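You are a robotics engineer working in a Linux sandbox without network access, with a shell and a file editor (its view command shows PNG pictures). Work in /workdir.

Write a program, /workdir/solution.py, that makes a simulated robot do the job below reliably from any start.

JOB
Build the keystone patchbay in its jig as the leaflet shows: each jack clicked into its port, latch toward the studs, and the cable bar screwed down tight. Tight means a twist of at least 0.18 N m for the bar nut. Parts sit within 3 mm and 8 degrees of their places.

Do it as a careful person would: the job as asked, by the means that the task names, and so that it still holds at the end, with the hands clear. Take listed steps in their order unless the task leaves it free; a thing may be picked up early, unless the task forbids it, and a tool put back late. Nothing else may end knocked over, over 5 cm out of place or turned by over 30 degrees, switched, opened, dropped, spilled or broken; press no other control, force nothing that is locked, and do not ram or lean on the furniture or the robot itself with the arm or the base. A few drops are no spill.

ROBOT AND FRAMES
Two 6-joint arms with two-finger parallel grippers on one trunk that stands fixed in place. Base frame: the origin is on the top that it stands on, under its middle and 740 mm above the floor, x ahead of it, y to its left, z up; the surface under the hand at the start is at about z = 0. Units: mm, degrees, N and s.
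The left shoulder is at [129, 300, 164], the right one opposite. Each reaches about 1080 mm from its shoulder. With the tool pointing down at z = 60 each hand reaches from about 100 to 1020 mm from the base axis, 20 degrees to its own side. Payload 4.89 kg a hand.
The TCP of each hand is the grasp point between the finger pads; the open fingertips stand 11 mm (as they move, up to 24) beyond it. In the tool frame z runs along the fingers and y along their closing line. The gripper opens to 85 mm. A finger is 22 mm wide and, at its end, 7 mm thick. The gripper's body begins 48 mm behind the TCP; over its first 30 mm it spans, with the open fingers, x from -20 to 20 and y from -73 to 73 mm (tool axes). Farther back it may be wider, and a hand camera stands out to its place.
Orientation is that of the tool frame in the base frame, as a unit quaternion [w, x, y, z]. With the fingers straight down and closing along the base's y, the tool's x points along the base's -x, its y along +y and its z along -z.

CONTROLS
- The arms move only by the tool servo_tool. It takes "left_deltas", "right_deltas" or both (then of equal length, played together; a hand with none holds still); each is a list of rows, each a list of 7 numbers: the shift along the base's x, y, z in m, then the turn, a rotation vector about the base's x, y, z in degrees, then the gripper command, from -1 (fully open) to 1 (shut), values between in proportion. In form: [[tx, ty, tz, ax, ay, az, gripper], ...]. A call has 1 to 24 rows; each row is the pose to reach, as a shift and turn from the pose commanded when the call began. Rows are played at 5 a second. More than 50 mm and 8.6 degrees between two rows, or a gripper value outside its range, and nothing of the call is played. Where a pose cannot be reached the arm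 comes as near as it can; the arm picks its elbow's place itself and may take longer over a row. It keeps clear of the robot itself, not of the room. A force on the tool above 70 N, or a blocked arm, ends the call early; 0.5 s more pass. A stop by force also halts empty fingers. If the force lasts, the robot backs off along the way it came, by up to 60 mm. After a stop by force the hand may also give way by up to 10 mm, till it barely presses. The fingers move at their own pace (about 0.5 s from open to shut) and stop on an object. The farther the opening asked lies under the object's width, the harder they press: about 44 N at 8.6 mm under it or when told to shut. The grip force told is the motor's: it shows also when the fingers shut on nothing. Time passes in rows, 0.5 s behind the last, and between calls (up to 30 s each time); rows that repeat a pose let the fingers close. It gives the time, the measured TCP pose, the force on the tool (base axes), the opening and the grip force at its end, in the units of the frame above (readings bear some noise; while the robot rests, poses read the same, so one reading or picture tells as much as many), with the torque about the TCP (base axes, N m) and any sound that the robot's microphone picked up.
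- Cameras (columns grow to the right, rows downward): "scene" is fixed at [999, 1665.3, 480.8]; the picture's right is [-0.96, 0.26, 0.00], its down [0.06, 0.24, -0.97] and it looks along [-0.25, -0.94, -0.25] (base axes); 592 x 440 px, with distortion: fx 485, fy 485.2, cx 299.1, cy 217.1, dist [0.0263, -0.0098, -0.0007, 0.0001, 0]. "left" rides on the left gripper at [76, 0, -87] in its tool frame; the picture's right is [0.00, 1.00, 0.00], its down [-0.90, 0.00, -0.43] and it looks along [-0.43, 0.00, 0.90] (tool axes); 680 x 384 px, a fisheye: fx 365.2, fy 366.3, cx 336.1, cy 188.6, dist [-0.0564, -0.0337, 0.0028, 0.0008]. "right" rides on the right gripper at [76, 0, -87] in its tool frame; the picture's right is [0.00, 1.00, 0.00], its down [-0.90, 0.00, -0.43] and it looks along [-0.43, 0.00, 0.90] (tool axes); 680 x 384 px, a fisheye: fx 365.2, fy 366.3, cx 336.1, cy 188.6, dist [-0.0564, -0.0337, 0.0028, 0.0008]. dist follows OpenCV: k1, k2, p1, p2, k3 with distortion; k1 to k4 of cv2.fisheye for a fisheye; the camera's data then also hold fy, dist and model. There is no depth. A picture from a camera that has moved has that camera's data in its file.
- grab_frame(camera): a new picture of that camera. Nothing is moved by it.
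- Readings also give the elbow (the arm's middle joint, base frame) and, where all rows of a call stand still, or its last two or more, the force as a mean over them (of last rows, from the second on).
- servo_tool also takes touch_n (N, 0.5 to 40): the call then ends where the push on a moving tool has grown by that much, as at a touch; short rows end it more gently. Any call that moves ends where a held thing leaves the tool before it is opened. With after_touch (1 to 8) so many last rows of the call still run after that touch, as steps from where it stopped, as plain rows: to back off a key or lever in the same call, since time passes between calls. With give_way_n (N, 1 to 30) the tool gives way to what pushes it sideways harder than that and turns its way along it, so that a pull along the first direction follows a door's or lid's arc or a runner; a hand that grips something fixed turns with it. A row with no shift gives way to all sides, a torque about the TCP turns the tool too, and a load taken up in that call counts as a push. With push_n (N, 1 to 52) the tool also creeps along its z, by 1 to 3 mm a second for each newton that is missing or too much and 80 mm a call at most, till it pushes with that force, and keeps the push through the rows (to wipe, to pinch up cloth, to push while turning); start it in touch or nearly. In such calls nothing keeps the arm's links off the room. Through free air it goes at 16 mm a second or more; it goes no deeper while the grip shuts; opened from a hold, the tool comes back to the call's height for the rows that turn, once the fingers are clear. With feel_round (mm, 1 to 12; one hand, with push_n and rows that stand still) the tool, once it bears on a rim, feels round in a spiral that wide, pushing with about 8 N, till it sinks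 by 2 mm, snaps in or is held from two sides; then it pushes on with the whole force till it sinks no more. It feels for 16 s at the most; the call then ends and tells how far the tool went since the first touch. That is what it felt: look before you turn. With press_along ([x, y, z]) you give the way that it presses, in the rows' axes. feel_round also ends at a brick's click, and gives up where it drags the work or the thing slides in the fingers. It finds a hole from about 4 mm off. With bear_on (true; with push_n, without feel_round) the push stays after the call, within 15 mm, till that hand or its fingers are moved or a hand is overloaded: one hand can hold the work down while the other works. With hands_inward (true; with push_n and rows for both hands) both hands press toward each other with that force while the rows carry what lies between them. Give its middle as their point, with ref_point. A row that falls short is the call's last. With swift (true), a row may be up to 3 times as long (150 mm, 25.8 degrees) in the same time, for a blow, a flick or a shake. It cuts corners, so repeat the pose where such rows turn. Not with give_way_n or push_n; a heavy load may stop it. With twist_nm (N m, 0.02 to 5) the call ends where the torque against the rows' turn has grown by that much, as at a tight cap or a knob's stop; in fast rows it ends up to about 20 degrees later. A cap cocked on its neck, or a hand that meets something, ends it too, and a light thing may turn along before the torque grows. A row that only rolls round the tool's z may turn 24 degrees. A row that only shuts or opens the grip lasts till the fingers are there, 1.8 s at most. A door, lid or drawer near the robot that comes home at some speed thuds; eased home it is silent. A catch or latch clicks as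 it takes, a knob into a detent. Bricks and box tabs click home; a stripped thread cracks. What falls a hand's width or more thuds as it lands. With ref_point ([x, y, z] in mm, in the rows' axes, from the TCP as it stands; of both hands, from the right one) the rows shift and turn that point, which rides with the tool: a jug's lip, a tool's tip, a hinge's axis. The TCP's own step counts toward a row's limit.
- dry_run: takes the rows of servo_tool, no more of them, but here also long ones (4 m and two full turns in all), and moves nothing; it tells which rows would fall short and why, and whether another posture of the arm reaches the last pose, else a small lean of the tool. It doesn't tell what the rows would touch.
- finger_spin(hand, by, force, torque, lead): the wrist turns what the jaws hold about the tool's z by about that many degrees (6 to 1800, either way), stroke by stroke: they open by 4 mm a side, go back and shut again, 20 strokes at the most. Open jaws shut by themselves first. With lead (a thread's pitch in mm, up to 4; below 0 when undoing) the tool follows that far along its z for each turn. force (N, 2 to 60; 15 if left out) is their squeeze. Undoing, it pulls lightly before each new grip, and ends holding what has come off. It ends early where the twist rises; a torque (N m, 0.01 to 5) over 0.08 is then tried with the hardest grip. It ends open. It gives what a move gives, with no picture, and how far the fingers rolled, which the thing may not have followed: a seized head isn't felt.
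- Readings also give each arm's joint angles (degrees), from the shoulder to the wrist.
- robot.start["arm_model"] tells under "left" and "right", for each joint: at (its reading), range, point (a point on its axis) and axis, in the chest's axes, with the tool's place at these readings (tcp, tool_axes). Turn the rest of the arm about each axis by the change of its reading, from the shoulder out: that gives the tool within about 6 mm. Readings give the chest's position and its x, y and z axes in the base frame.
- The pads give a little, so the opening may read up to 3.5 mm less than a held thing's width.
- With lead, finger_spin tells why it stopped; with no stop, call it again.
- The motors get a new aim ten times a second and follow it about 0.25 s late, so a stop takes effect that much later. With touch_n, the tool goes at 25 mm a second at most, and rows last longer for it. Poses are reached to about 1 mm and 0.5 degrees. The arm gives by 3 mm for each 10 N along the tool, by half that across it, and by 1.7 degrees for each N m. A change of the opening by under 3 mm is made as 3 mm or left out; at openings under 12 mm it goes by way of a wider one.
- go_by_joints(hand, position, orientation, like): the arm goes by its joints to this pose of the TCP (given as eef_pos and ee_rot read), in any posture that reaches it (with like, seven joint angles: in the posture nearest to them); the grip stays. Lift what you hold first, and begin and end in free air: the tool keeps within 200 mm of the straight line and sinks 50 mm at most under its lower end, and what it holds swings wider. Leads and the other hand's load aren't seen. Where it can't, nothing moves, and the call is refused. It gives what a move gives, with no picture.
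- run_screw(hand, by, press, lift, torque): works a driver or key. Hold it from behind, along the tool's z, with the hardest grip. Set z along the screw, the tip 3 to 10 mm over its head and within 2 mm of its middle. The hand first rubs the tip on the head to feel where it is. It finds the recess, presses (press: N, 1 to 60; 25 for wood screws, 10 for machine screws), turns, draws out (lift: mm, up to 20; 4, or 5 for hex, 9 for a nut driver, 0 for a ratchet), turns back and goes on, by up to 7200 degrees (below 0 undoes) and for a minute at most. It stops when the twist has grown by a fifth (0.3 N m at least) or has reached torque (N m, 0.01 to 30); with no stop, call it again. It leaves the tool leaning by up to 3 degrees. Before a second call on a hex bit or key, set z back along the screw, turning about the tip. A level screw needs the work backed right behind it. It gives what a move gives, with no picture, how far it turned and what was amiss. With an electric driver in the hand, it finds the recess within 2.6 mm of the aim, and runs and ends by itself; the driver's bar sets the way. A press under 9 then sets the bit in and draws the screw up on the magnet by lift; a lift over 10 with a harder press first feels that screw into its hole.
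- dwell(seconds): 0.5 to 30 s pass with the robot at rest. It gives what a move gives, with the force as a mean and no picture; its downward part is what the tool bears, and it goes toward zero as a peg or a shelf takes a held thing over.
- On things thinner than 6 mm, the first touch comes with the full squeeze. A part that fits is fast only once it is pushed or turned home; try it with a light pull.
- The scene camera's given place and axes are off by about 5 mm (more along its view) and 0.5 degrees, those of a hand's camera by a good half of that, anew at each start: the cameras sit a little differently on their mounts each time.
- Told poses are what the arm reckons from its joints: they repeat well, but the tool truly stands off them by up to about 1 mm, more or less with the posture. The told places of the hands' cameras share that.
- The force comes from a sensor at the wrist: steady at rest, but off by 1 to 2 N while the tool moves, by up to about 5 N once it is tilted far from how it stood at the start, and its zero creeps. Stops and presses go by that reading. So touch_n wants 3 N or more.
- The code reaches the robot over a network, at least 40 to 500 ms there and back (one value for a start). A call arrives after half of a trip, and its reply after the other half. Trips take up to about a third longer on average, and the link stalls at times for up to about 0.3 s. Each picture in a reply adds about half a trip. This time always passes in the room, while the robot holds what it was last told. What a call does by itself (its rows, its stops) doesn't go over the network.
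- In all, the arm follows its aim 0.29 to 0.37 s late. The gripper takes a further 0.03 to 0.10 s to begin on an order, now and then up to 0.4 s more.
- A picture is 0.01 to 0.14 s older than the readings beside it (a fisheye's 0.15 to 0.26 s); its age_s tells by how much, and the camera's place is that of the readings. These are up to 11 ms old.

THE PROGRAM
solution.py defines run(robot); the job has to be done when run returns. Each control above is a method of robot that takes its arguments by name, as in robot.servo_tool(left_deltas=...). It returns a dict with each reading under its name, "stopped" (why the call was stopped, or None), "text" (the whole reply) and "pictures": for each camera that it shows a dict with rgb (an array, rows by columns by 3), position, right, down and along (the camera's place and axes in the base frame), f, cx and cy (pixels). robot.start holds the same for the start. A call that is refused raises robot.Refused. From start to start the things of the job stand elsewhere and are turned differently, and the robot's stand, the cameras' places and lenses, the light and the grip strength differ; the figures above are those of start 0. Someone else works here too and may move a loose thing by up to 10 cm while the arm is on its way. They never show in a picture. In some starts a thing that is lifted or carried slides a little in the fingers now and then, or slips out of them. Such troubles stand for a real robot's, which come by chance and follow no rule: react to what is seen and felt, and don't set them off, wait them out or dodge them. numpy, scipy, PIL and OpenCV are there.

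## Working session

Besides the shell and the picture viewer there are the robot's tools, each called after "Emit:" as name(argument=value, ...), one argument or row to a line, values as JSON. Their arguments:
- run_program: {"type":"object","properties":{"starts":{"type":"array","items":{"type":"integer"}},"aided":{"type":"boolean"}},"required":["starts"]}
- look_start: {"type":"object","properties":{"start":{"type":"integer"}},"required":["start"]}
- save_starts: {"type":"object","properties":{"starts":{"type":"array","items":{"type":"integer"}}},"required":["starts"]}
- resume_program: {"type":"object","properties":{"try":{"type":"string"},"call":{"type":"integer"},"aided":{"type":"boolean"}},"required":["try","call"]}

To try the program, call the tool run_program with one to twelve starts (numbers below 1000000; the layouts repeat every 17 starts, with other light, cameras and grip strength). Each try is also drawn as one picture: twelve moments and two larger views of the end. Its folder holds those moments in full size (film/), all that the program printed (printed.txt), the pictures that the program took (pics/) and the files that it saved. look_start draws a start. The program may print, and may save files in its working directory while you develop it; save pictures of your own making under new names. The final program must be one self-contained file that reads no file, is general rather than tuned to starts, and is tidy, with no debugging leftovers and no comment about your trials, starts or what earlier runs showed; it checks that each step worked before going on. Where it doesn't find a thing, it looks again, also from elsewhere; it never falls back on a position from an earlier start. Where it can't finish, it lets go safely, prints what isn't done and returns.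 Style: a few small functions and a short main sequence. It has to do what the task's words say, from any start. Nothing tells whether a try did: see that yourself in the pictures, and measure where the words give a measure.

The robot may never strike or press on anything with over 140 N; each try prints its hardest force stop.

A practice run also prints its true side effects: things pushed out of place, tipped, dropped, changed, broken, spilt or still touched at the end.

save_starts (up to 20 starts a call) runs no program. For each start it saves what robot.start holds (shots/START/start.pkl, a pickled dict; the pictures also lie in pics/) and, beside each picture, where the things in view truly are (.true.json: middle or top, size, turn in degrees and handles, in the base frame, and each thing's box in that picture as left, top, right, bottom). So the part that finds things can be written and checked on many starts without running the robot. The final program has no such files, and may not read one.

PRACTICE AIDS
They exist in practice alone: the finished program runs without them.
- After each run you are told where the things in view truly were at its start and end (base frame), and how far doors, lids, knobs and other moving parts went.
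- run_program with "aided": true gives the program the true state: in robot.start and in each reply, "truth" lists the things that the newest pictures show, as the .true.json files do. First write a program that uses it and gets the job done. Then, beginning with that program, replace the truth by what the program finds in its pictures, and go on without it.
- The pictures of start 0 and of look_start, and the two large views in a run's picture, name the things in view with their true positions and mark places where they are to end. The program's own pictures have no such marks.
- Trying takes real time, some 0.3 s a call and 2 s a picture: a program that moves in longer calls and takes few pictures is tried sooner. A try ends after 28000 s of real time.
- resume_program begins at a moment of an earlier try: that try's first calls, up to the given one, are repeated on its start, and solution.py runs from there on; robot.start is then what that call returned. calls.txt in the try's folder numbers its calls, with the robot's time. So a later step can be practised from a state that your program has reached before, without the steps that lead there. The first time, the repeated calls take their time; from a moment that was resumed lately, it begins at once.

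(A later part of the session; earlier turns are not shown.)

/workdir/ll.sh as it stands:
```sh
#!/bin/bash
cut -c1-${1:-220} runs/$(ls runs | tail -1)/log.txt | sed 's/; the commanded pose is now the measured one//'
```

Emit:
run_program(
  starts=[72,73,74,75,76,77,78,79,80,81,82,83],
  aided=true,
)

```text
start 72: the program ran to its end; ended at 3542 s after 1761 calls; force stops 0; side effects: none; picture: runs/048_start72/film.png
truly, at the start (base frame, mm): spacer tube middle [534.0, 395.0, 25.0], turned -94.0 degrees; spacer tube middle [392.0, 210.0, 25.0], turned -96.0 degrees; cable bar middle [355.0, 249.0, 23.0], turned -135.0 degrees; panel jack middle [480.0, 590.0, 17.0], turned -56.0 degrees; panel jack middle [-15.0, 181.0, 17.0], turned 100.0 degrees; panel jack middle [465.0, 299.0, 17.0], turned 81.0 degrees; panel jack middle [250.0, 6.0, 17.0], turned 168.0 degrees; panel jack middle [528.0, 282.0, 17.0], turned 17.0 degrees; panel jack middle [603.0, 502.0, 11.0], turned 7.0 degrees; panel jack middle [122.0, 44.0, 17.0], turned -38.0 degrees; panel jack middle [231.0, 390.0, 17.0], turned 23.0 degrees; bar nut middle [364.0, 340.0, 16.0], turned 44.0 degrees; bar nut middle [125.0, 199.0, 16.0], turned -105.0 degrees; patchbay leaflet middle [537.0, 93.0, 133.0], turned -136.0 degrees; patchbay kit board middle [313.0, 291.0, 10.0], turned -135.0 degrees; keystone panel middle [263.0, 341.0, 35.0], turned -135.0 degrees
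truly, at the end (base frame, mm): spacer tube middle [198.0, 255.0, 34.0], turned -46.0 degrees; spacer tube middle [350.0, 407.0, 34.0], turned -81.0 degrees; cable bar middle [275.0, 332.0, 53.0], turned -135.0 degrees; panel jack middle [322.0, 402.0, 24.0], turned -134.0 degrees; panel jack middle [305.0, 385.0, 24.0], turned -135.0 degrees; panel jack middle [288.0, 368.0, 24.0], turned -135.0 degrees; panel jack middle [203.0, 283.0, 24.0], turned -135.0 degrees; panel jack middle [254.0, 335.0, 25.0], turned -135.0 degrees; panel jack middle [237.0, 317.0, 24.0], turned -135.0 degrees; panel jack middle [220.0, 300.0, 24.0], turned -135.0 degrees; panel jack middle [271.0, 351.0, 24.0], turned -135.0 degrees; bar nut middle [147.0, 391.0, 8.0], turned 171.0 degrees; bar nut middle [351.0, 408.0, 63.0], turned -10.0 degrees
Trouble with the orange jack in port 3: INJECTED at [-10.  70. 131.].
Trouble with the orange jack in port 7: INJECTED at [ 51.  -9. 102.].
Trouble with the orange jack in port 7: INJECTED at [ 62.  29. 111.].
Trouble with the green jack in port 4: INJECTED at [-7. -3. 93.].
Trouble with the green jack in port 8: INJECTED at [ 57.  59. 108.].
Trouble with the green jack in port 8: INJECTED at [163.  70. 132.].
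Trouble with the cable bar on the spacers: INJECTED at [ -7.  42. 105.].
Trouble with the cable bar on the spacers: INJECTED at [  2. -85. 114.].
Trouble with the cable bar on the spacers: no hand can get hold of the white bar where it lies.
Trouble with the cable bar on the spacers: the white bar is not in the fingers as it should be.
Trouble with the cable bar on the spacers: the white bar is not in the fingers as it should be.
Trouble with the cable bar on the spacers: the white bar is not in the fingers as it should be.
Trouble with the nut on stud 1: INJECTED at [-18.  12. 145.].
Trouble with the nut on stud 2: no hand can get hold of the yellow nut where it lies.
Trouble with the nut on stud 2: no hand can get hold of the yellow nut where it lies.
Trouble with the nut on stud 2: no hand can get hold of the yellow nut where it lies.
Trouble with the nut on stud 2: no hand can get hold of the yellow nut where it lies.
Trouble with the nut on stud 2: no hand can get hold of the yellow nut where it lies.
Trouble with the nut on stud 2: no hand can get hold of the yellow nut where it lies.
Trouble with the nut on stud 2: no hand can get hold of the yellow nut where it lies.
Trouble with the nut on stud 2: no hand can get hold of the yellow nut where it lies.
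Trouble with the nut on stud 2: no hand can get hold of the yellow nut where it lies.
Trouble with the nut on stud 2: no hand can get hold of the yellow nut where it lies.
Not done: the nut on stud 2.
sim 3541.9 real 6493 calls 1761

start 73: the program ran to its end; ended at 2160 s after 1062 calls; force stops 0; side effects: none; picture: runs/048_start73/film.png
truly, at the start (base frame, mm): spacer tube middle [504.0, 264.0, 25.0], turned -153.0 degrees; spacer tube middle [465.0, 491.0, 25.0], turned 14.0 degrees; cable bar middle [355.0, 249.0, 23.0], turned -135.0 degrees; panel jack middle [362.0, 320.0, 17.0], turned -76.0 degrees; panel jack middle [293.0, 116.0, 17.0], turned -146.0 degrees; panel jack middle [424.0, 384.0, 17.0], turned -36.0 degrees; panel jack middle [101.0, -5.0, 11.0], turned -147.0 degrees; panel jack middle [561.0, 570.0, 9.0], turned -64.0 degrees; panel jack middle [605.0, 369.0, 17.0], turned -94.0 degrees; panel jack middle [221.0, 217.0, 17.0], turned 3.0 degrees; panel jack middle [135.0, 338.0, 17.0], turned 156.0 degrees; bar nut middle [346.0, 139.0, 16.0], turned 124.0 degrees; bar nut middle [290.0, 257.0, 16.0], turned -20.0 degrees; patchbay leaflet middle [520.0, 79.0, 133.0], turned -137.0 degrees; blue network lead middle [532.0, 713.0, 3.0]; white network lead middle [581.0, 665.0, 3.0]
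truly, at the end (base frame, mm): spacer tube middle [197.0, 255.0, 34.0], turned 113.0 degrees; spacer tube middle [351.0, 407.0, 34.0], turned -1.0 degrees; cable bar middle [274.0, 331.0, 53.0], turned -135.0 degrees; panel jack middle [321.0, 402.0, 25.0], turned -135.0 degrees; panel jack middle [304.0, 385.0, 25.0], turned -135.0 degrees; panel jack middle [287.0, 368.0, 25.0], turned -136.0 degrees; panel jack middle [270.0, 351.0, 25.0], turned -136.0 degrees; panel jack middle [254.0, 335.0, 25.0], turned -135.0 degrees; panel jack middle [237.0, 317.0, 25.0], turned -135.0 degrees; panel jack middle [220.0, 300.0, 24.0], turned -135.0 degrees; panel jack middle [203.0, 283.0, 25.0], turned -135.0 degrees; bar nut middle [197.0, 255.0, 63.0], turned 55.0 degrees; bar nut middle [350.0, 407.0, 63.0], turned 141.0 degrees
Trouble with the blue jack in port 2: INJECTED at [ 10. 187.  78.].
Trouble with the green jack in port 4: the right arm did not get through: it fell short.
Trouble with the green jack in port 8: INJECTED at [141.  69.  85.].
Trouble with the spacer on stud 2: INJECTED at [100.  26. 129.].
Trouble with the spacer on stud 2: INJECTED at [124.  27. 121.].
Trouble with the cable bar on the spacers: INJECTED at [ 29. 114. 116.].
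Trouble with the cable bar on the spacers: INJECTED at [ 23.  34. 124.].
Trouble with the nut on stud 2: INJECTED at [ 81. 129. 121.].
sim 2160.4 real 4439 calls 1062

start 74: the program ran to its end; ended at 2017 s after 1072 calls; force stops 0; side effects: none; picture: runs/048_start74/film.png
truly, at the start (base frame, mm): spacer tube middle [646.0, 604.0, 17.0], turned 136.0 degrees; spacer tube middle [421.0, 206.0, 25.0], turned 175.0 degrees; cable bar middle [390.0, 284.0, 23.0], turned -135.0 degrees; panel jack middle [372.0, 577.0, 17.0], turned 16.0 degrees; panel jack middle [488.0, 305.0, 17.0], turned -10.0 degrees; panel jack middle [547.0, 510.0, 17.0], turned -84.0 degrees; panel jack middle [238.0, 422.0, 17.0], turned 46.0 degrees; panel jack middle [591.0, 369.0, 17.0], turned -30.0 degrees; panel jack middle [449.0, 404.0, 17.0], turned 87.0 degrees; panel jack middle [389.0, 337.0, 17.0], turned 64.0 degrees; panel jack middle [213.0, 18.0, 17.0], turned -4.0 degrees; bar nut middle [333.0, 148.0, 16.0], turned 144.0 degrees; bar nut middle [125.0, 141.0, 17.0], turned 58.0 degrees; patchbay leaflet middle [558.0, 118.0, 133.0], turned -134.0 degrees; keystone panel middle [298.0, 376.0, 35.0], turned -135.0 degrees; patchbay kit board middle [348.0, 327.0, 10.0], turned -135.0 degrees
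truly, at the end (base frame, mm): cable bar middle [308.0, 366.0, 53.0], turned -135.0 degrees; panel jack middle [356.0, 437.0, 25.0], turned -136.0 degrees; panel jack middle [339.0, 420.0, 24.0], turned -135.0 degrees; panel jack middle [254.0, 335.0, 25.0], turned -135.0 degrees; panel jack middle [305.0, 386.0, 25.0], turned -135.0 degrees; panel jack middle [288.0, 369.0, 25.0], turned -136.0 degrees; panel jack middle [271.0, 352.0, 25.0], turned -135.0 degrees; panel jack middle [323.0, 403.0, 24.0], turned -135.0 degrees; panel jack middle [238.0, 318.0, 25.0], turned -134.0 degrees; bar nut middle [385.0, 442.0, 63.0], turned -13.0 degrees; bar nut middle [232.0, 289.0, 63.0], turned -6.0 degrees
Trouble with the blue jack in port 1: INJECTED at [-184.  -50.  125.].
Trouble with the orange jack in port 3: INJECTED at [-40.  76. 128.].
Trouble with the red jack in port 6: INJECTED at [ -3.  88. 117.].
Trouble with the white jack in port 5: INJECTED at [-161.  195.   82.].
Trouble with the white jack in port 5: INJECTED at [-161.  119.   80.].
Trouble with the cable bar on the spacers: INJECTED at [  6.  27. 153.].
Trouble with the nut on stud 2: INJECTED at [116.  26. 125.].
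Trouble with the nut on stud 2: INJECTED at [154.  67. 121.].
sim 2016.7 real 3974 calls 1072

start 75: the program ran to its end; ended at 2021 s after 802 calls; force stops 0; side effects: none; picture: runs/048_start75/film.png
truly, at the start (base frame, mm): spacer tube middle [372.0, 522.0, 25.0], turned -16.0 degrees; spacer tube middle [525.0, 573.0, 17.0], turned -119.0 degrees; cable bar middle [355.0, 249.0, 23.0], turned -135.0 degrees; panel jack middle [560.0, 379.0, 17.0], turned -145.0 degrees; panel jack middle [235.0, 78.0, 17.0], turned 169.0 degrees; panel jack middle [494.0, 256.0, 17.0], turned 55.0 degrees; panel jack middle [331.0, 140.0, 17.0], turned 129.0 degrees; panel jack middle [367.0, 352.0, 17.0], turned -151.0 degrees; panel jack middle [477.0, 338.0, 17.0], turned -168.0 degrees; panel jack middle [64.0, 65.0, 17.0], turned -124.0 degrees; panel jack middle [136.0, 332.0, 17.0], turned -55.0 degrees; bar nut middle [101.0, 163.0, 16.0], turned -65.0 degrees; bar nut middle [406.0, 197.0, 16.0], turned -13.0 degrees; patchbay leaflet middle [520.0, 87.0, 133.0], turned -132.0 degrees; patchbay kit board middle [313.0, 291.0, 10.0], turned -135.0 degrees; keystone panel middle [263.0, 341.0, 35.0], turned -135.0 degrees
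truly, at the end (base frame, mm): spacer tube middle [350.0, 407.0, 34.0], turned -26.0 degrees; spacer tube middle [198.0, 254.0, 34.0], turned -122.0 degrees; cable bar middle [282.0, 332.0, 33.0], turned -145.0 degrees; panel jack middle [321.0, 402.0, 24.0], turned -135.0 degrees; panel jack middle [305.0, 385.0, 24.0], turned -135.0 degrees; panel jack middle [288.0, 369.0, 25.0], turned -135.0 degrees; panel jack middle [203.0, 284.0, 25.0], turned -135.0 degrees; panel jack middle [253.0, 335.0, 25.0], turned -135.0 degrees; panel jack middle [237.0, 317.0, 25.0], turned -135.0 degrees; panel jack middle [220.0, 300.0, 25.0], turned -135.0 degrees; panel jack middle [270.0, 351.0, 25.0], turned -135.0 degrees; bar nut middle [101.0, 164.0, 16.0], turned -65.0 degrees; bar nut middle [406.0, 197.0, 16.0], turned -13.0 degrees
Trouble with the green jack in port 4: the left arm was stopped in row 4 (left hand): the held thing left the 
Trouble with the green jack in port 8: INJECTED at [ 85. 177. 121.].
Trouble with the spacer on stud 2: INJECTED at [-272.   14.  121.].
Trouble with the spacer on stud 2: INJECTED at [ 79.  60. 110.].
Trouble with the cable bar on the spacers: INJECTED at [ -8.  15. 127.].
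Trouble with the cable bar on the spacers: no hand can get hold of the white bar where it lies.
Trouble with the cable bar on the spacers: no hand can get hold of the white bar where it lies.
Trouble with the cable bar on the spacers: no hand can get hold of the white bar where it lies.
Trouble with the cable bar on the spacers: no hand can get hold of the white bar where it lies.
Trouble with the cable bar on the spacers: no hand can get hold of the white bar where it lies.
Trouble with the cable bar on the spacers: no hand can get hold of the white bar where it lies.
Trouble with the cable bar on the spacers: no hand can get hold of the white bar where it lies.
Trouble with the cable bar on the spacers: no hand can get hold of the white bar where it lies.
Trouble with the cable bar on the spacers: no hand can get hold of the white bar where it lies.
Not done: the cable bar on the spacers, the nut on stud 1, the nut on stud 2.
sim 2020.6 real 3767 calls 802

start 76: the program ran to its end; ended at 2646 s after 1261 calls; force stops 0; side effects: none; picture: runs/048_start76/film.png
truly, at the start (base frame, mm): spacer tube middle [339.0, 493.0, 25.0], turned -113.0 degrees; spacer tube middle [243.0, 449.0, 25.0], turned 143.0 degrees; cable bar middle [390.0, 284.0, 23.0], turned -135.0 degrees; panel jack middle [564.0, 545.0, 17.0], turned 68.0 degrees; panel jack middle [77.0, 69.0, 9.0], turned -116.0 degrees; panel jack middle [532.0, 322.0, 17.0], turned 8.0 degrees; panel jack middle [51.0, 228.0, 17.0], turned 131.0 degrees; panel jack middle [538.0, 478.0, 17.0], turned 129.0 degrees; panel jack middle [463.0, 460.0, 17.0], turned -151.0 degrees; panel jack middle [258.0, 218.0, 17.0], turned 87.0 degrees; panel jack middle [230.0, 122.0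, 17.0], turned -90.0 degrees; bar nut middle [182.0, 98.0, 16.0], turned -24.0 degrees; bar nut middle [155.0, 286.0, 16.0], turned 74.0 degrees; patchbay leaflet middle [575.0, 146.0, 133.0], turned -137.0 degrees; keystone panel middle [298.0, 376.0, 35.0], turned -135.0 degrees; patchbay kit board middle [348.0, 327.0, 10.0], turned -135.0 degrees
truly, at the end (base frame, mm): spacer tube middle [384.0, 443.0, 34.0], turned -142.0 degrees; spacer tube middle [232.0, 290.0, 34.0], turned -149.0 degrees; cable bar middle [307.0, 366.0, 53.0], turned -135.0 degrees; panel jack middle [356.0, 437.0, 24.0], turned -135.0 degrees; panel jack middle [339.0, 420.0, 24.0], turned -135.0 degrees; panel jack middle [254.0, 335.0, 24.0], turned -135.0 degrees; panel jack middle [237.0, 318.0, 25.0], turned -135.0 degrees; panel jack middle [288.0, 370.0, 25.0], turned -136.0 degrees; panel jack middle [271.0, 352.0, 25.0], turned -135.0 degrees; panel jack middle [322.0, 403.0, 24.0], turned -135.0 degrees; panel jack middle [305.0, 386.0, 25.0], turned -135.0 degrees; bar nut middle [232.0, 290.0, 63.0], turned -110.0 degrees; bar nut middle [384.0, 443.0, 63.0], turned 162.0 degrees
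Trouble with the blue jack in port 2: INJECTED at [-74.   1. 114.].
Trouble with the orange jack in port 7: INJECTED at [ 30.  32. 106.].
Trouble with the orange jack in port 7: INJECTED at [ 65. -11. 111.].
Trouble with the red jack in port 6: INJECTED at [ 50.  -4. 100.].
Trouble with the spacer on stud 2: INJECTED at [ 82.  77. 112.].
Trouble with the spacer on stud 2: INJECTED at [ 91. 111.  98.].
Trouble with the cable bar on the spacers: INJECTED at [-11.  70. 121.].
Trouble with the nut on stud 1: INJECTED at [ -0.  23. 125.].
Trouble with the nut on stud 2: INJECTED at [126.  13. 138.].
Trouble with the nut on stud 2: INJECTED at [167.  22. 111.].
sim 2645.9 real 5048 calls 1261

start 77: the program ran to its end; ended at 2460 s after 1134 calls; force stops 0; side effects: none; picture: runs/048_start77/film.png
truly, at the start (base frame, mm): spacer tube middle [598.0, 365.0, 25.0], turned -76.0 degrees; spacer tube middle [515.0, 478.0, 25.0], turned -64.0 degrees; cable bar middle [390.0, 284.0, 23.0], turned -135.0 degrees; panel jack middle [556.0, 378.0, 17.0], turned 127.0 degrees; panel jack middle [125.0, 259.0, 17.0], turned 2.0 degrees; panel jack middle [502.0, 343.0, 17.0], turned 77.0 degrees; panel jack middle [249.0, 55.0, 17.0], turned -69.0 degrees; panel jack middle [419.0, 387.0, 17.0], turned 151.0 degrees; panel jack middle [388.0, 523.0, 17.0], turned -103.0 degrees; panel jack middle [230.0, 156.0, 17.0], turned 136.0 degrees; panel jack middle [156.0, 124.0, 17.0], turned 5.0 degrees; bar nut middle [377.0, 197.0, 16.0], turned 117.0 degrees; bar nut middle [327.0, 149.0, 16.0], turned -47.0 degrees; patchbay leaflet middle [537.0, 105.0, 133.0], turned -135.0 degrees; white network lead middle [616.0, 700.0, 3.0]; keystone panel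 middle [298.0, 376.0, 35.0], turned -135.0 degrees
truly, at the end (base frame, mm): spacer tube middle [233.0, 290.0, 34.0], turned -113.0 degrees; spacer tube middle [385.0, 443.0, 34.0], turned -49.0 degrees; cable bar middle [310.0, 367.0, 53.0], turned -135.0 degrees; panel jack middle [356.0, 438.0, 25.0], turned -135.0 degrees; panel jack middle [340.0, 421.0, 24.0], turned -135.0 degrees; panel jack middle [323.0, 404.0, 25.0], turned -134.0 degrees; panel jack middle [238.0, 319.0, 25.0], turned -134.0 degrees; panel jack middle [289.0, 370.0, 25.0], turned -135.0 degrees; panel jack middle [272.0, 353.0, 25.0], turned -135.0 degrees; panel jack middle [255.0, 336.0, 25.0], turned -135.0 degrees; panel jack middle [306.0, 387.0, 25.0], turned -135.0 degrees; bar nut middle [385.0, 443.0, 63.0], turned -115.0 degrees; bar nut middle [233.0, 290.0, 63.0], turned 112.0 degrees
Trouble with the orange jack in port 3: INJECTED at [-113.  167.   95.].
Trouble with the orange jack in port 3: INJECTED at [ -1.  70. 105.].
Trouble with the spacer on stud 2: INJECTED at [-122.  171.   93.].
Trouble with the spacer on stud 2: INJECTED at [-84. 144.  97.].
Trouble with the nut on stud 1: INJECTED at [-106.    4.  154.].
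Trouble with the nut on stud 1: INJECTED at [-149. -111.  101.].
Trouble with the nut on stud 2: INJECTED at [138.  94. 141.].
Trouble with the nut on stud 2: INJECTED at [127.  64. 129.].
sim 2460.0 real 4747 calls 1134

start 78: the program ran to its end; ended at 2532 s after 1091 calls; force stops 0; side effects: none; picture: runs/048_start78/film.png
truly, at the start (base frame, mm): spacer tube middle [388.0, 346.0, 25.0], turned 36.0 degrees; spacer tube middle [378.0, 542.0, 25.0], turned 145.0 degrees; cable bar middle [355.0, 249.0, 23.0], turned -135.0 degrees; panel jack middle [577.0, 497.0, 17.0], turned -22.0 degrees; panel jack middle [142.0, 0.0, 17.0], turned -174.0 degrees; panel jack middle [546.0, 461.0, 17.0], turned -143.0 degrees; panel jack middle [185.0, 373.0, 17.0], turned 25.0 degrees; panel jack middle [498.0, 466.0, 17.0], turned 84.0 degrees; panel jack middle [344.0, 516.0, 17.0], turned -82.0 degrees; panel jack middle [85.0, 242.0, 17.0], turned -33.0 degrees; panel jack middle [364.0, 185.0, 17.0], turned 47.0 degrees; bar nut middle [-14.0, 195.0, 16.0], turned 10.0 degrees; bar nut middle [204.0, 187.0, 16.0], turned 164.0 degrees; patchbay leaflet middle [516.0, 77.0, 133.0], turned -133.0 degrees; keystone panel middle [263.0, 341.0, 35.0], turned -135.0 degrees; white network lead middle [581.0, 665.0, 3.0]
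truly, at the end (base frame, mm): spacer tube middle [196.0, 254.0, 34.0], turned 114.0 degrees; spacer tube middle [349.0, 407.0, 34.0], turned 128.0 degrees; cable bar middle [355.0, 367.0, 11.0], turned -131.0 degrees; panel jack middle [320.0, 402.0, 25.0], turned -134.0 degrees; panel jack middle [303.0, 385.0, 25.0], turned -134.0 degrees; panel jack middle [219.0, 300.0, 25.0], turned -134.0 degrees; panel jack middle [269.0, 351.0, 25.0], turned -135.0 degrees; panel jack middle [252.0, 334.0, 25.0], turned -135.0 degrees; panel jack middle [236.0, 317.0, 24.0], turned -134.0 degrees; panel jack middle [286.0, 368.0, 24.0], turned -135.0 degrees; panel jack middle [202.0, 283.0, 25.0], turned -135.0 degrees; bar nut middle [-14.0, 195.0, 16.0], turned 10.0 degrees; bar nut middle [153.0, 208.0, 16.0], turned 164.0 degrees
Trouble with the orange jack in port 7: INJECTED at [-36.  85.  92.].
Trouble with the green jack in port 4: the green jack is not in the fingers as it should be.
Trouble with the green jack in port 8: INJECTED at [ 57. 122.  83.].
Trouble with the green jack in port 8: INJECTED at [97. 77. 85.].
Trouble with the red jack in port 6: the left arm was stopped in row 5 (left hand): the held thing left the to
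Trouble with the spacer on stud 2: INJECTED at [-61.  94.  93.].
Trouble with the spacer on stud 2: INJECTED at [80. 70. 84.].
Trouble with the cable bar on the spacers: INJECTED at [ 10.  74. 124.].
Trouble with the cable bar on the spacers: INJECTED at [ -6.  24. 119.].
Trouble with the cable bar on the spacers: the white bar is not in the fingers as it should be.
Trouble with the cable bar on the spacers: the white bar is not in the fingers as it should be.
Trouble with the cable bar on the spacers: the fingers met something on their way to the white bar.
Trouble with the cable bar on the spacers: the fingers met something on their way to the white bar.
Trouble with the cable bar on the spacers: no hand can get hold of the white bar where it lies.
Trouble with the cable bar on the spacers: the white bar is not in the fingers as it should be.
Trouble with the cable bar on the spacers: no hand can get hold of the white bar where it lies.
Trouble with the cable bar on the spacers: the white bar is not in the fingers as it should be.
Not done: the cable bar on the spacers, the nut on stud 1, the nut on stud 2.
sim 2532.2 real 4664 calls 1091

start 79: the program ran to its end; ended at 2514 s after 1301 calls; force stops 0; side effects: none; picture: runs/048_start79/film.png
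truly, at the start (base frame, mm): spacer tube middle [605.0, 479.0, 25.0], turned -25.0 degrees; spacer tube middle [453.0, 538.0, 25.0], turned -31.0 degrees; cable bar middle [390.0, 284.0, 23.0], turned -135.0 degrees; panel jack middle [547.0, 617.0, 16.0], turned 59.0 degrees; panel jack middle [424.0, 191.0, 17.0], turned 12.0 degrees; panel jack middle [410.0, 590.0, 17.0], turned 154.0 degrees; panel jack middle [49.0, 86.0, 9.0], turned 159.0 degrees; panel jack middle [307.0, 299.0, 17.0], turned 4.0 degrees; panel jack middle [393.0, 504.0, 17.0], turned -96.0 degrees; panel jack middle [224.0, 388.0, 17.0], turned -64.0 degrees; panel jack middle [125.0, 200.0, 17.0], turned 91.0 degrees; bar nut middle [257.0, 412.0, 16.0], turned -48.0 degrees; bar nut middle [216.0, 177.0, 16.0], turned -59.0 degrees; patchbay leaflet middle [537.0, 106.0, 133.0], turned -133.0 degrees; patchbay kit board middle [348.0, 327.0, 10.0], turned -135.0 degrees
truly, at the end (base frame, mm): spacer tube middle [232.0, 291.0, 34.0], turned -20.0 degrees; spacer tube middle [385.0, 443.0, 34.0], turned -171.0 degrees; cable bar middle [309.0, 367.0, 53.0], turned -135.0 degrees; panel jack middle [339.0, 421.0, 24.0], turned -134.0 degrees; panel jack middle [356.0, 438.0, 24.0], turned -135.0 degrees; panel jack middle [254.0, 336.0, 25.0], turned -135.0 degrees; panel jack middle [237.0, 319.0, 25.0], turned -135.0 degrees; panel jack middle [288.0, 370.0, 25.0], turned -133.0 degrees; panel jack middle [271.0, 353.0, 25.0], turned -135.0 degrees; panel jack middle [322.0, 404.0, 24.0], turned -134.0 degrees; panel jack middle [305.0, 387.0, 24.0], turned -134.0 degrees; bar nut middle [385.0, 443.0, 63.0], turned 131.0 degrees; bar nut middle [232.0, 290.0, 63.0], turned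 112.0 degrees
Trouble with the blue jack in port 1: INJECTED at [-79.  -0. 126.].
Trouble with the blue jack in port 2: INJECTED at [-184.   59.  108.].
Trouble with the orange jack in port 7: INJECTED at [-195.  -42.  116.].
Trouble with the white jack in port 5: the right arm did not get through: stopped in row 9 (right hand): the h
Trouble with the white jack in port 5: INJECTED at [ 12.  -5. 130.].
Trouble with the white jack in port 5: INJECTED at [ 91.  73. 109.].
Trouble with the spacer on stud 1: INJECTED at [-120.    8.  111.].
Trouble with the spacer on stud 1: the left arm was stopped in row 5 (left hand): the held thing left the tool
Trouble with the spacer on stud 1: INJECTED at [-101.   47.  120.].
Trouble with the spacer on stud 2: INJECTED at [58. 79. 90.].
Trouble with the spacer on stud 2: INJECTED at [104.  34. 112.].
sim 2514.3 real 5131 calls 1301

start 80: the simulator could not run this start; take another

start 81: the program ran to its end; ended at 2977 s after 1622 calls; force stops 0; side effects: none; picture: runs/048_start81/film.png
truly, at the start (base frame, mm): spacer tube middle [495.0, 300.0, 25.0], turned 66.0 degrees; spacer tube middle [373.0, 165.0, 25.0], turned 39.0 degrees; cable bar middle [355.0, 249.0, 23.0], turned -135.0 degrees; panel jack middle [422.0, 370.0, 17.0], turned 68.0 degrees; panel jack middle [154.0, -21.0, 17.0], turned -166.0 degrees; panel jack middle [419.0, 432.0, 17.0], turned -44.0 degrees; panel jack middle [87.0, 257.0, 17.0], turned 173.0 degrees; panel jack middle [458.0, 614.0, 17.0], turned 77.0 degrees; panel jack middle [571.0, 444.0, 17.0], turned 78.0 degrees; panel jack middle [155.0, 87.0, 17.0], turned -116.0 degrees; panel jack middle [164.0, 154.0, 17.0], turned -152.0 degrees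; bar nut middle [116.0, 96.0, 16.0], turned 101.0 degrees; bar nut middle [212.0, 375.0, 16.0], turned -53.0 degrees; patchbay leaflet middle [500.0, 70.0, 133.0], turned -133.0 degrees; white network lead middle [581.0, 665.0, 3.0]; blue network lead middle [532.0, 713.0, 3.0]
truly, at the end (base frame, mm): spacer tube middle [193.0, 252.0, 34.0], turned 71.0 degrees; cable bar middle [269.0, 328.0, 54.0], turned -135.0 degrees; panel jack middle [317.0, 400.0, 25.0], turned -135.0 degrees; panel jack middle [300.0, 383.0, 25.0], turned -135.0 degrees; panel jack middle [283.0, 366.0, 25.0], turned -135.0 degrees; panel jack middle [266.0, 349.0, 25.0], turned -135.0 degrees; panel jack middle [249.0, 332.0, 25.0], turned -134.0 degrees; panel jack middle [232.0, 315.0, 24.0], turned -134.0 degrees; panel jack middle [215.0, 298.0, 25.0], turned -134.0 degrees; panel jack middle [198.0, 281.0, 25.0], turned -134.0 degrees; bar nut middle [404.0, 396.0, 16.0], turned -135.0 degrees; bar nut middle [427.0, 376.0, 20.0], turned 130.0 degrees
Trouble with the blue jack in port 1: INJECTED at [-86.  42. 112.].
Trouble with the blue jack in port 1: INJECTED at [ 8. 62. 79.].
Trouble with the orange jack in port 3: INJECTED at [-83.  88.  84.].
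Trouble with the orange jack in port 3: the orange jack is not in the fingers as it should be.
Trouble with the orange jack in port 3: INJECTED at [-86.  70. 109.].
Trouble with the orange jack in port 7: INJECTED at [176.  76.  96.].
Trouble with the green jack in port 4: INJECTED at [169. -75.  93.].
Trouble with the green jack in port 4: INJECTED at [25. 62. 97.].
Trouble with the green jack in port 8: INJECTED at [143.  58. 108.].
Trouble with the green jack in port 8: INJECTED at [114.  38. 126.].
Trouble with the spacer on stud 2: the steel spacer stands too high in its seat.
Trouble with the cable bar on the spacers: INJECTED at [  3.  94. 125.].
Trouble with the cable bar on the spacers: INJECTED at [  8.  33. 141.].
Trouble with the cable bar on the spacers: no hand can get hold of the white bar where it lies.
Trouble with the nut on stud 1: the yellow nut is not in the fingers as it should be.
Trouble with the nut on stud 1: INJECTED at [-152.  -62.   75.].
Trouble with the nut on stud 1: INJECTED at [-157.    3.  105.].
Trouble with the nut on stud 1: the yellow nut is not in the fingers as it should be.
Trouble with the nut on stud 1: the yellow nut is not in the fingers as it should be.
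Trouble with the nut on stud 1: the yellow nut is not in the fingers as it should be.
Trouble with the nut on stud 1: the yellow nut is not in the fingers as it should be.
Trouble with the nut on stud 1: the yellow nut is not in the fingers as it should be.
Trouble with the nut on stud 1: the yellow nut is not in the fingers as it should be.
Trouble with the nut on stud 1: the yellow nut is not in the fingers as it should be.
Not done: the nut on stud 1, the nut on stud 2.
sim 2977.2 real 5624 calls 1622

start 82: the program ran to its end; ended at 2239 s after 1184 calls; force stops 0; side effects: none; picture: runs/048_start82/film.png
truly, at the start (base frame, mm): spacer tube middle [355.0, 165.0, 25.0], turned -54.0 degrees; spacer tube middle [363.0, 209.0, 25.0], turned 32.0 degrees; cable bar middle [355.0, 249.0, 23.0], turned -135.0 degrees; panel jack middle [405.0, 438.0, 17.0], turned -155.0 degrees; panel jack middle [140.0, 325.0, 17.0], turned 166.0 degrees; panel jack middle [448.0, 402.0, 17.0], turned -167.0 degrees; panel jack middle [157.0, 104.0, 17.0], turned 135.0 degrees; panel jack middle [531.0, 526.0, 17.0], turned -175.0 degrees; panel jack middle [658.0, 504.0, 9.0], turned 124.0 degrees; panel jack middle [139.0, 170.0, 18.0], turned 45.0 degrees; panel jack middle [204.0, 167.0, 17.0], turned -143.0 degrees; bar nut middle [81.0, 58.0, 16.0], turned 48.0 degrees; bar nut middle [317.0, 113.0, 16.0], turned 176.0 degrees; patchbay leaflet middle [510.0, 94.0, 133.0], turned -135.0 degrees; keystone panel middle [263.0, 341.0, 35.0], turned -135.0 degrees; patchbay kit board middle [313.0, 291.0, 10.0], turned -135.0 degrees
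truly, at the end (base frame, mm): spacer tube middle [195.0, 255.0, 34.0], turned -113.0 degrees; cable bar middle [272.0, 331.0, 53.0], turned -135.0 degrees; panel jack middle [319.0, 403.0, 25.0], turned -135.0 degrees; panel jack middle [303.0, 386.0, 25.0], turned -134.0 degrees; panel jack middle [286.0, 369.0, 24.0], turned -136.0 degrees; panel jack middle [201.0, 284.0, 24.0], turned -135.0 degrees; panel jack middle [252.0, 335.0, 24.0], turned -134.0 degrees; panel jack middle [235.0, 318.0, 25.0], turned -134.0 degrees; panel jack middle [218.0, 301.0, 24.0], turned -135.0 degrees; panel jack middle [269.0, 352.0, 25.0], turned -135.0 degrees; bar nut middle [196.0, 255.0, 63.0], turned 137.0 degrees; bar nut middle [348.0, 408.0, 63.0], turned 10.0 degrees
Trouble with the blue jack in port 1: INJECTED at [-82.  87. 100.].
Trouble with the red jack in port 6: INJECTED at [ 54.  10. 113.].
Trouble with the red jack in port 6: INJECTED at [ 22.  63. 115.].
Trouble with the white jack in port 5: INJECTED at [  5.  12. 122.].
Trouble with the spacer on stud 1: INJECTED at [-95.  44. 127.].
Trouble with the spacer on stud 2: INJECTED at [ 53. 159. 119.].
Trouble with the spacer on stud 2: INJECTED at [ 92.  73. 107.].
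Trouble with the nut on stud 2: INJECTED at [254.  58.  98.].
sim 2239.4 real 4422 calls 1184

start 83: the program ran to its end; ended at 2484 s after 1122 calls; force stops 0; side effects: none; picture: runs/048_start83/film.png
truly, at the start (base frame, mm): spacer tube middle [603.0, 513.0, 25.0], turned -87.0 degrees; spacer tube middle [445.0, 453.0, 25.0], turned 71.0 degrees; cable bar middle [390.0, 284.0, 23.0], turned -135.0 degrees; panel jack middle [229.0, 426.0, 17.0], turned -128.0 degrees; panel jack middle [293.0, 91.0, 17.0], turned 22.0 degrees; panel jack middle [647.0, 497.0, 17.0], turned -19.0 degrees; panel jack middle [36.0, 228.0, 17.0], turned -73.0 degrees; panel jack middle [411.0, 567.0, 17.0], turned -13.0 degrees; panel jack middle [419.0, 492.0, 17.0], turned 112.0 degrees; panel jack middle [310.0, 289.0, 17.0], turned -117.0 degrees; panel jack middle [127.0, 194.0, 17.0], turned -30.0 degrees; bar nut middle [333.0, 127.0, 16.0], turned 154.0 degrees; bar nut middle [63.0, 73.0, 8.0], turned -13.0 degrees; patchbay leaflet middle [540.0, 109.0, 133.0], turned -134.0 degrees; white network lead middle [616.0, 700.0, 3.0]; blue network lead middle [567.0, 749.0, 3.0]
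truly, at the end (base frame, mm): cable bar middle [308.0, 366.0, 53.0], turned -135.0 degrees; panel jack middle [356.0, 437.0, 25.0], turned -135.0 degrees; panel jack middle [339.0, 420.0, 24.0], turned -135.0 degrees; panel jack middle [254.0, 336.0, 25.0], turned -135.0 degrees; panel jack middle [237.0, 319.0, 25.0], turned -134.0 degrees; panel jack middle [288.0, 370.0, 25.0], turned -136.0 degrees; panel jack middle [271.0, 353.0, 25.0], turned -134.0 degrees; panel jack middle [322.0, 403.0, 25.0], turned -135.0 degrees; panel jack middle [305.0, 387.0, 25.0], turned -135.0 degrees; bar nut middle [385.0, 442.0, 63.0], turned -10.0 degrees; bar nut middle [232.0, 290.0, 63.0], turned -66.0 degrees
Trouble with the orange jack in port 3: INJECTED at [-10.  71. 105.].
Trouble with the orange jack in port 7: INJECTED at [-50.  75.  99.].
Trouble with the green jack in port 4: INJECTED at [154.  29.  93.].
Trouble with the spacer on stud 2: INJECTED at [ 83.  62. 132.].
Trouble with the spacer on stud 2: INJECTED at [ 97.  22. 130.].
Trouble with the cable bar on the spacers: INJECTED at [-12.  63. 117.].
Trouble with the cable bar on the spacers: INJECTED at [-22.  60.  75.].
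Trouble with the nut on stud 2: INJECTED at [175.  17.  96.].
Trouble with the nut on stud 2: INJECTED at [123.  33. 115.].
sim 2483.4 real 4848 calls 1122
```

```bash
cd /workdir; f(){ awk -v a=$2 -v b=$3 '$1>=a && $1<=b' runs/048_start$1/log.txt | sed 's/; the commanded pose is now the measured one//; s/Trouble with the [a-z0-9 ]*:/TROUBLE/' | grep -v LOCATE | cut -c1-150; }; n=$(grep "INJECTED" runs/048_start78/log.txt | tail -1 | awk '{print $1}'); f 78 $n 9999
```

```text
 945   1994  TROUBLE INJECTED at [ -6.  24. 119.].
 951   2002  examine steel False [-116.4  -23.4   15. ] LEANING | panel jack true-est [ -6.3 -39.    9.9] tilt 1 est 90
 951   2002  examine white True [-1.2 41.3 13.7] LEANING | cable bar true-est [ 1.1 -0.5  0.3] tilt 2 est 3
 951   2002  MOVE white right [-1.2 41.3 13.7] -> [-0.  72.  14.7] lean 13 13 width 18.0 CRAMPED
 955   2035  seen_at [ 0.2 -0.3 -0.  -0.   0.   0.1] | cable bar true-est [ 0.8 -0.1  0.3] tilt 2 est 177
 957   2041    servo_ {'touch_n': 6} z 43.7 F [0.6, -2.2, 4.7] Tz -0.01 gap 25.9 
 960   2047  TROUBLE the white bar is not in the fingers as it should be.
 966   2054  examine white True [-1.6 49.9 10.6] flat | cable bar true-est [ 0.6 -0.8  0.4] tilt 0 est 0
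 966   2054  MOVE white left [-1.6 49.9 10.6] -> [-0.  72.  10.6] lean 0 0 width 18.0 CRAMPED
 974   2102  seen_at [ 1.3 -0.4 -0.  -0.   0.  -0.3] | cable bar true-est [-0.7 -0.3  0.4] tilt 0 est 180
 976   2109    servo_ {'touch_n': 6} z 35.2 F [0.5, -1.9, -0.4] Tz -0.01 gap 26.3 
 979   2115  TROUBLE the white bar is not in the fingers as it should be.
 985   2122  examine white True [-2.  47.8 10.6] flat | cable bar true-est [-1.2  0.5  0.4] tilt 0 est 0
 985   2122  MOVE white left [-2.  47.8 10.6] -> [-0.  72.  10.6] lean 0 0 width 18.0 CRAMPED
 989   2157  seen_at [-0.2  0.2 -0.  -0.   0.  -0.1] | cable bar true-est [-0.9  0.3  0.4] tilt 0 est 180
 991   2164    servo_ {'touch_n': 6} z 40.5 F [-0.4, -0.7, -0.1] Tz 0.0 gap 26.3 touch
 993   2167  TROUBLE the fingers met something on their way to the white bar.
 999   2175  examine white True [-1.9 47.6 10.6] flat | cable bar true-est [-1.   0.4  0.4] tilt 0 est 0
 999   2175  MOVE white right [-1.9 47.6 10.6] -> [-0.  72.  10.6] lean 0 0 width 18.0 CRAMPED
1007   2225  seen_at [-0.9  0.3 -0.  -0.   0.   0.4] | cable bar true-est [-0.1  0.1  0.4] tilt 0 est 180
1009   2232    servo_ {'touch_n': 6} z 40.6 F [0.2, -0.6, 1.4] Tz 0.04 gap 26.3 touch
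1011   2235  TROUBLE the fingers met something on their way to the white bar.
1017   2243  examine white True [-1.5 46.2 10.6] flat | cable bar true-est [ 0.4 -0.2  0.4] tilt 0 est 0
1017   2243  MOVE yellow right [150.8  66.9  15.7] -> [172.   15.   15.6] lean 0 0 width 26.2 CRAMPED
1021   2276  seen_at [-1.6  0.1 -0.   0.   0.  -0. ] | bar nut true-est [ 0.7 -0.1  0.4] tilt 0 est 0
1023   2281    servo_ {'touch_n': 6} z 39.1 F [-0.3, -0.1, -0.1] Tz 0.02 gap 34.6 
1029   2291    servo_ {'touch_n': 4} z 39.3 F [0.7, -0.2, 0.2] Tz 0.02 gap 25.9 touch
1037   2302  examine white True [-1.4 46.4 10.6] flat | cable bar true-est [ 0.3 -0.1  0.4] tilt 0 est 0
1037   2302  MOVE none
1040   2340    servo_ {'touch_n': 5} z 33.5 F [-0.2, -0.1, 0.5] Tz 0.03 gap 0.0 
1041   2344    servo_ {'touch_n': 8} z 33.9 F [-0.7, 0.4, 0.1] Tz 0.0 gap 0.0 
1042   2346  TROUBLE no hand can get hold of the white bar where it lies.
1048   2353  examine white True [-44.   48.4  10.6] flat | cable bar true-est [ 1.  -1.1  0.4] tilt 0 est 0
1048   2353  MOVE white right [-44.   48.4  10.6] -> [-45.   72.   10.6] lean 0 0 width 18.0 CRAMPED
1053   2392  seen_at [-0.4 -0.1 -0.   0.  -0.   0.1] | cable bar true-est [ 1.4 -1.   0.4] tilt 0 est 180
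1055   2399    servo_ {'touch_n': 6} z 35.2 F [-0.3, -0.4, 1.8] Tz 0.03 gap 26.3 
1058   2405  TROUBLE the white bar is not in the fingers as it should be.
1064   2413  examine white True [-43.6  44.8  10.6] flat | cable bar true-est [ 0.9 -0.3  0.4] tilt 0 est 0
1064   2413  MOVE none
1067   2451    servo_ {'touch_n': 5} z 33.5 F [-0.2, 0.3, -0.4] Tz 0.03 gap 0.0 
1068   2454    servo_ {'touch_n': 8} z 33.8 F [-0.5, -0.5, 0.0] Tz 0.02 gap 0.0 
1069   2456  TROUBLE no hand can get hold of the white bar where it lies.
1075   2463  examine white True [-82.8  47.5  10.5] flat | cable bar true-est [ 1.5 -0.4  0.4] tilt 0 est 0
1075   2463  MOVE white left [-82.8  47.5  10.5] -> [-0.  72.  10.6] lean 0 0 width 18.0 CRAMPED
1083   2511  seen_at [ 2.2 -0.2 -0.   0.  -0.  -0.4] | cable bar true-est [-0.7 -0.2  0.4] tilt 0 est 0
1085   2518    servo_ {'touch_n': 6} z 35.2 F [-0.4, -1.7, -0.3] Tz 0.02 gap 26.3 
1088   2524  TROUBLE the white bar is not in the fingers as it should be.
1091   2532  Not done: the cable bar on the spacers, the nut on stud 1, the nut on stud 2.
```

```bash
cd /workdir && f(){ awk -v a=$2 -v b=$3 '$1>=a && $1<=b' runs/048_start$1/log.txt | sed 's/; the commanded pose is now the measured one//; s/Trouble with the [a-z0-9 ]*:/TROUBLE/' | grep -v "LOCATE\|twist_nm" | cut -c1-150; }; n=$(grep "INJECTED" runs/048_start72/log.txt | tail -3 | head -1 | awk '{print $1}'); f 72 $n 9999 | head -75; echo ======; n=$(grep "INJECTED" runs/048_start75/log.txt | tail -1 | awk '{print $1}'); f 75 $n 9999 | head -8
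```

```text
1039   2005  TROUBLE INJECTED at [ -7.  42. 105.].
1045   2012  examine white True [-7.6 41.  10.6] flat | cable bar true-est [ 0.9 -0.8  3.4] tilt 2 est 0
1045   2012  MOVE yellow right [-73.1  75.2  15.6] -> [ -0.  -66.   15.6] lean 15 15 width 26.2 CRAMPED
1049   2045  seen_at [-0.2  0.   0.   0.   0.   0. ] | bar nut true-est [-0.2  0.6  0.4] tilt 0 est 0
1051   2050    servo_ {'touch_n': 6} z 37.8 F [-0.5, -0.9, -1.3] Tz -0.01 gap 34.3 
1056   2057    servo_ {} z 135.4 F [-0.2, -1.5, -1.9] Tz -0.05 gap 38.1  heard: thud
1058   2058  held gap 0.0 | keystone panel true-est [ 63.7 -58.6 -78.5] tilt 0 est 4
1060   2062  TROUBLE INJECTED at [  2. -85. 114.].
1066   2069  examine white True [-7.9 41.4 10.6] flat | cable bar true-est [ 0.4 -0.7  3.4] tilt 2 est 0
1066   2069  MOVE none
1069   2107    servo_ {'touch_n': 5} z 34.3 F [-0.5, -1.0, -0.2] Tz -0.01 gap 0.0 
1070   2109    servo_ {'touch_n': 8} z 36.0 F [-0.5, -2.8, 2.3] Tz -0.01 gap 0.0 touch
1071   2111  TROUBLE no hand can get hold of the white bar where it lies.
1077   2118  examine white True [-2.1 42.8 13.9] LEANING | cable bar true-est [ 0.5 -0.6  0.1] tilt 2 est 2
1077   2118  MOVE white right [-2.1 42.8 13.9] -> [-0.  72.  14.3] lean 2 2 width 18.0 CRAMPED
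1081   2150  seen_at [-0.2  0.4 -0.  -0.   0.  -0. ] | cable bar true-est [ 0.7 -1.   0.1] tilt 2 est 2
1083   2156    servo_ {'touch_n': 6} z 40.4 F [-0.4, -1.4, 1.5] Tz -0.01 gap 26.5 
1086   2162  TROUBLE the white bar is not in the fingers as it should be.
1092   2168  examine white True [-2.6 44.1 13.7] LEANING | cable bar true-est [ 0.2 -0.1  0.3] tilt 2 est 2
1092   2168  MOVE white right [-2.6 44.1 13.7] -> [-0.  72.  14.8] lean 2 2 width 18.0 CRAMPED
1097   2210  seen_at [-0.6  0.1 -0.   0.  -0.   0. ] | cable bar true-est [ 0.8 -0.2  0.3] tilt 2 est 2
1099   2216    servo_ {'touch_n': 6} z 40.3 F [-0.1, -1.3, 0.5] Tz -0.01 gap 26.5 
1102   2221  TROUBLE the white bar is not in the fingers as it should be.
1108   2228  examine white True [-2.5 43.2 13.6] LEANING | cable bar true-est [-0.1  0.3  0.4] tilt 2 est 2
1108   2228  MOVE white left [-2.5 43.2 13.6] -> [-0.  72.  13.9] lean 17 17 width 18.0 CRAMPED
1116   2275  seen_at [-0.1  0.7 -0.  -0.   0.   0.2] | cable bar true-est [ 0.  -0.3  0.4] tilt 2 est 2
1118   2281    servo_ {'touch_n': 6} z 42.4 F [-0.4, -1.0, 3.8] Tz -0.03 gap 26.5 
1121   2286  TROUBLE the white bar is not in the fingers as it should be.
1127   2293  examine white True [-2.7 56.9 10.6] flat | cable bar true-est [-0.  -0.1  0.4] tilt 0 est 0
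1127   2293  MOVE white left [-2.7 56.9 10.6] -> seat lean 0 0 width 18.0 
1132   2333  seen_at [-0.2  0.4 -0.   0.  -0.   0.1] | cable bar true-est [ 0.2 -0.6  0.4] tilt 0 est 180
1134   2340    servo_ {'touch_n': 6} z 33.9 F [-0.2, -1.7, 6.1] Tz 0.0 gap 34.0 
1136   2341  held gap 18.1 | cable bar true-est [-0.1 -0.8  0.9] tilt 0 est 180
1136   2341  seen_at [-0.4 -0.4 -0.  -0.  -0.   0.3] | cable bar true-est [ 0.4 -0.4  0.4] tilt 0 est 180
1140   2346  held gap 18.1 | cable bar true-est [0.8 0.2 0. ] tilt 0 est 180
1140   2346  seen_at [ 0.7  0.2 -0.   0.  -0.   0.3] | cable bar true-est [ 0.1 -0.   0. ] tilt 0 est 180
1140   2346  panel [ 0.7  0.1 -0.  -0.  -0.   0.1]
1143   2353    servo_ {'touch_n': 7} z 81.2 F [0.5, -0.9, 0.0] Tz -0.02 gap 18.1 
1144   2355    servo_ {'touch_n': 10} z 76.3 F [0.3, 0.8, 8.6] Tz -0.01 gap 18.1 
1147   2358  panel [ 1.   0.2 -0.  -0.  -0.   0.1]
1147   2358  Done: the cable bar on the spacers.
1154   2376  examine yellow False [  2.2 -85.4  16. ] flat | bar nut true-est [-53.3  -8.6  -8. ] tilt 180 est 4
1160   2383  spotted [('yellow', 310, 472, 0.64), ('yellow', 51, -114, 0.91), ('yellow', 196, 5, 0.86)]
1167   2396  examine yellow True [197.7   2.5  15.7] flat | bar nut true-est [-0.5  0.3  0.4] tilt 0 est 0
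1167   2396  MOVE yellow right [197.7   2.5  15.7] -> seat lean 0 0 width 26.2 
1175   2420  seen_at [-0.5 -0.  -0.   0.   0.  -0. ] | bar nut true-est [-0.   0.3  0.4] tilt 0 est 0
1177   2424    servo_ {'touch_n': 6} z 39.5 F [-0.4, -1.0, 0.0] Tz -0.03 gap 42.1 
1179   2426  held gap 25.1 | bar nut true-est [-0.1  0.5  0.2] tilt 0 est 0
1179   2426  seen_at [-0.3  0.1 -0.  -0.  -0.  -0. ] | bar nut true-est [0.1 0.4 0.4] tilt 0 est 0
1183   2432    servo_ {} z 168.5 F [-0.9, -1.3, -0.7] Tz -0.02 gap 38.9  heard: thud
1185   2434  held gap 0.0 | bar nut true-est [  0.1  -0.1 -80.6] tilt 0 est 2
1187   2437  TROUBLE INJECTED at [-18.  12. 145.].
1193   2444  examine yellow True [-17.7  12.5  63.6] flat | bar nut true-est [0.1 0.1 0.4] tilt 0 est 0
1193   2444  MOVE yellow right [-17.7  12.5  63.6] -> seat lean 0 0 width 26.2 
1197   2457  seen_at [ 0.3 -0.1  0.   0.   0.  -0. ] | bar nut true-est [-0.2  0.2  0.4] tilt 0 est 0
1199   2461    servo_ {'touch_n': 6} z 88.0 F [-0.3, -1.3, -0.5] Tz -0.01 gap 42.4 
1201   2463  held gap 25.1 | bar nut true-est [ 0.9  0.3 -0.4] tilt 0 est 0
1201   2463  seen_at [-0.4 -0.4 -0.  -0.  -0.   0. ] | bar nut true-est [1.3 0.7 0.4] tilt 0 est 0
1205   2467  held gap 25.1 | bar nut true-est [ 1.3  0.3 -0.6] tilt 1 est 0
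1205   2467  seen_at [ 0.3 -0.2  0.  -0.   0.  -0. ] | bar nut true-est [ 1.   0.5 -0.6] tilt 1 est 0
1205   2467  panel [ 1.7 -0.4  0.  -0.  -0.  -0. ]
1209   2475    servo_ {'touch_n': 4} z 94.2 F [-0.5, -0.1, 0.0] Tz 0.01 gap 24.0 touch
1263   2592    finger {'hand': 'right', 'by': 180, 'force': 20, 'torque': 0.35, 'lead': 1.0} z 88.0 F [-0.3, -1.1, -0.6] Tz -0.01 gap 35.9 the twist a
1266   2596  panel [ 2.2 -0.5  0.  -0.  -0.   0.1]
1266   2596  Done: the nut on stud 1.
1273   2611  examine yellow False [310.1 472.    7.9] LEANING | patchbay leaflet true-est [156.2 304.1 125.4] tilt 0 est 0
1279   2618  spotted []
1305   2659  spotted [('yellow', 43, -102, 0.82)]
1311   2676  examine yellow True [  46.1 -117.4    7.6] flat | bar nut true-est [0.3 0.2 0.4] tilt 180 est 180
1311   2676  MOVE none
1311   2676  TROUBLE no hand can get hold of the yellow nut where it lies.
1337   2718  spotted [('yellow', 43, -102, 0.84)]
1343   2734  examine yellow True [  46.1 -117.4    7.6] flat | bar nut true-est [0.3 0.2 0.4] tilt 180 est 180
1343   2734  MOVE none
1343   2734  TROUBLE no hand can get hold of the yellow nut where it lies.
======
 745   1670  TROUBLE INJECTED at [ -8.  15. 127.].
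 751   1678  examine white True [-7.5 20.2 32.3] LEANING | cable bar true-est [-0.5 -0.5  0.7] tilt 41 est 37
 751   1678  MOVE none
 751   1678  TROUBLE no hand can get hold of the white bar where it lies.
 757   1716  examine white True [-7.3 20.2 32.3] LEANING | cable bar true-est [-0.4 -0.4  0.7] tilt 41 est 38
 757   1716  MOVE none
 757   1716  TROUBLE no hand can get hold of the white bar where it lies.
 763   1754  examine white True [-7.4 19.9 31.8] LEANING | cable bar true-est [-0.3 -0.6  1.2] tilt 41 est 38
```

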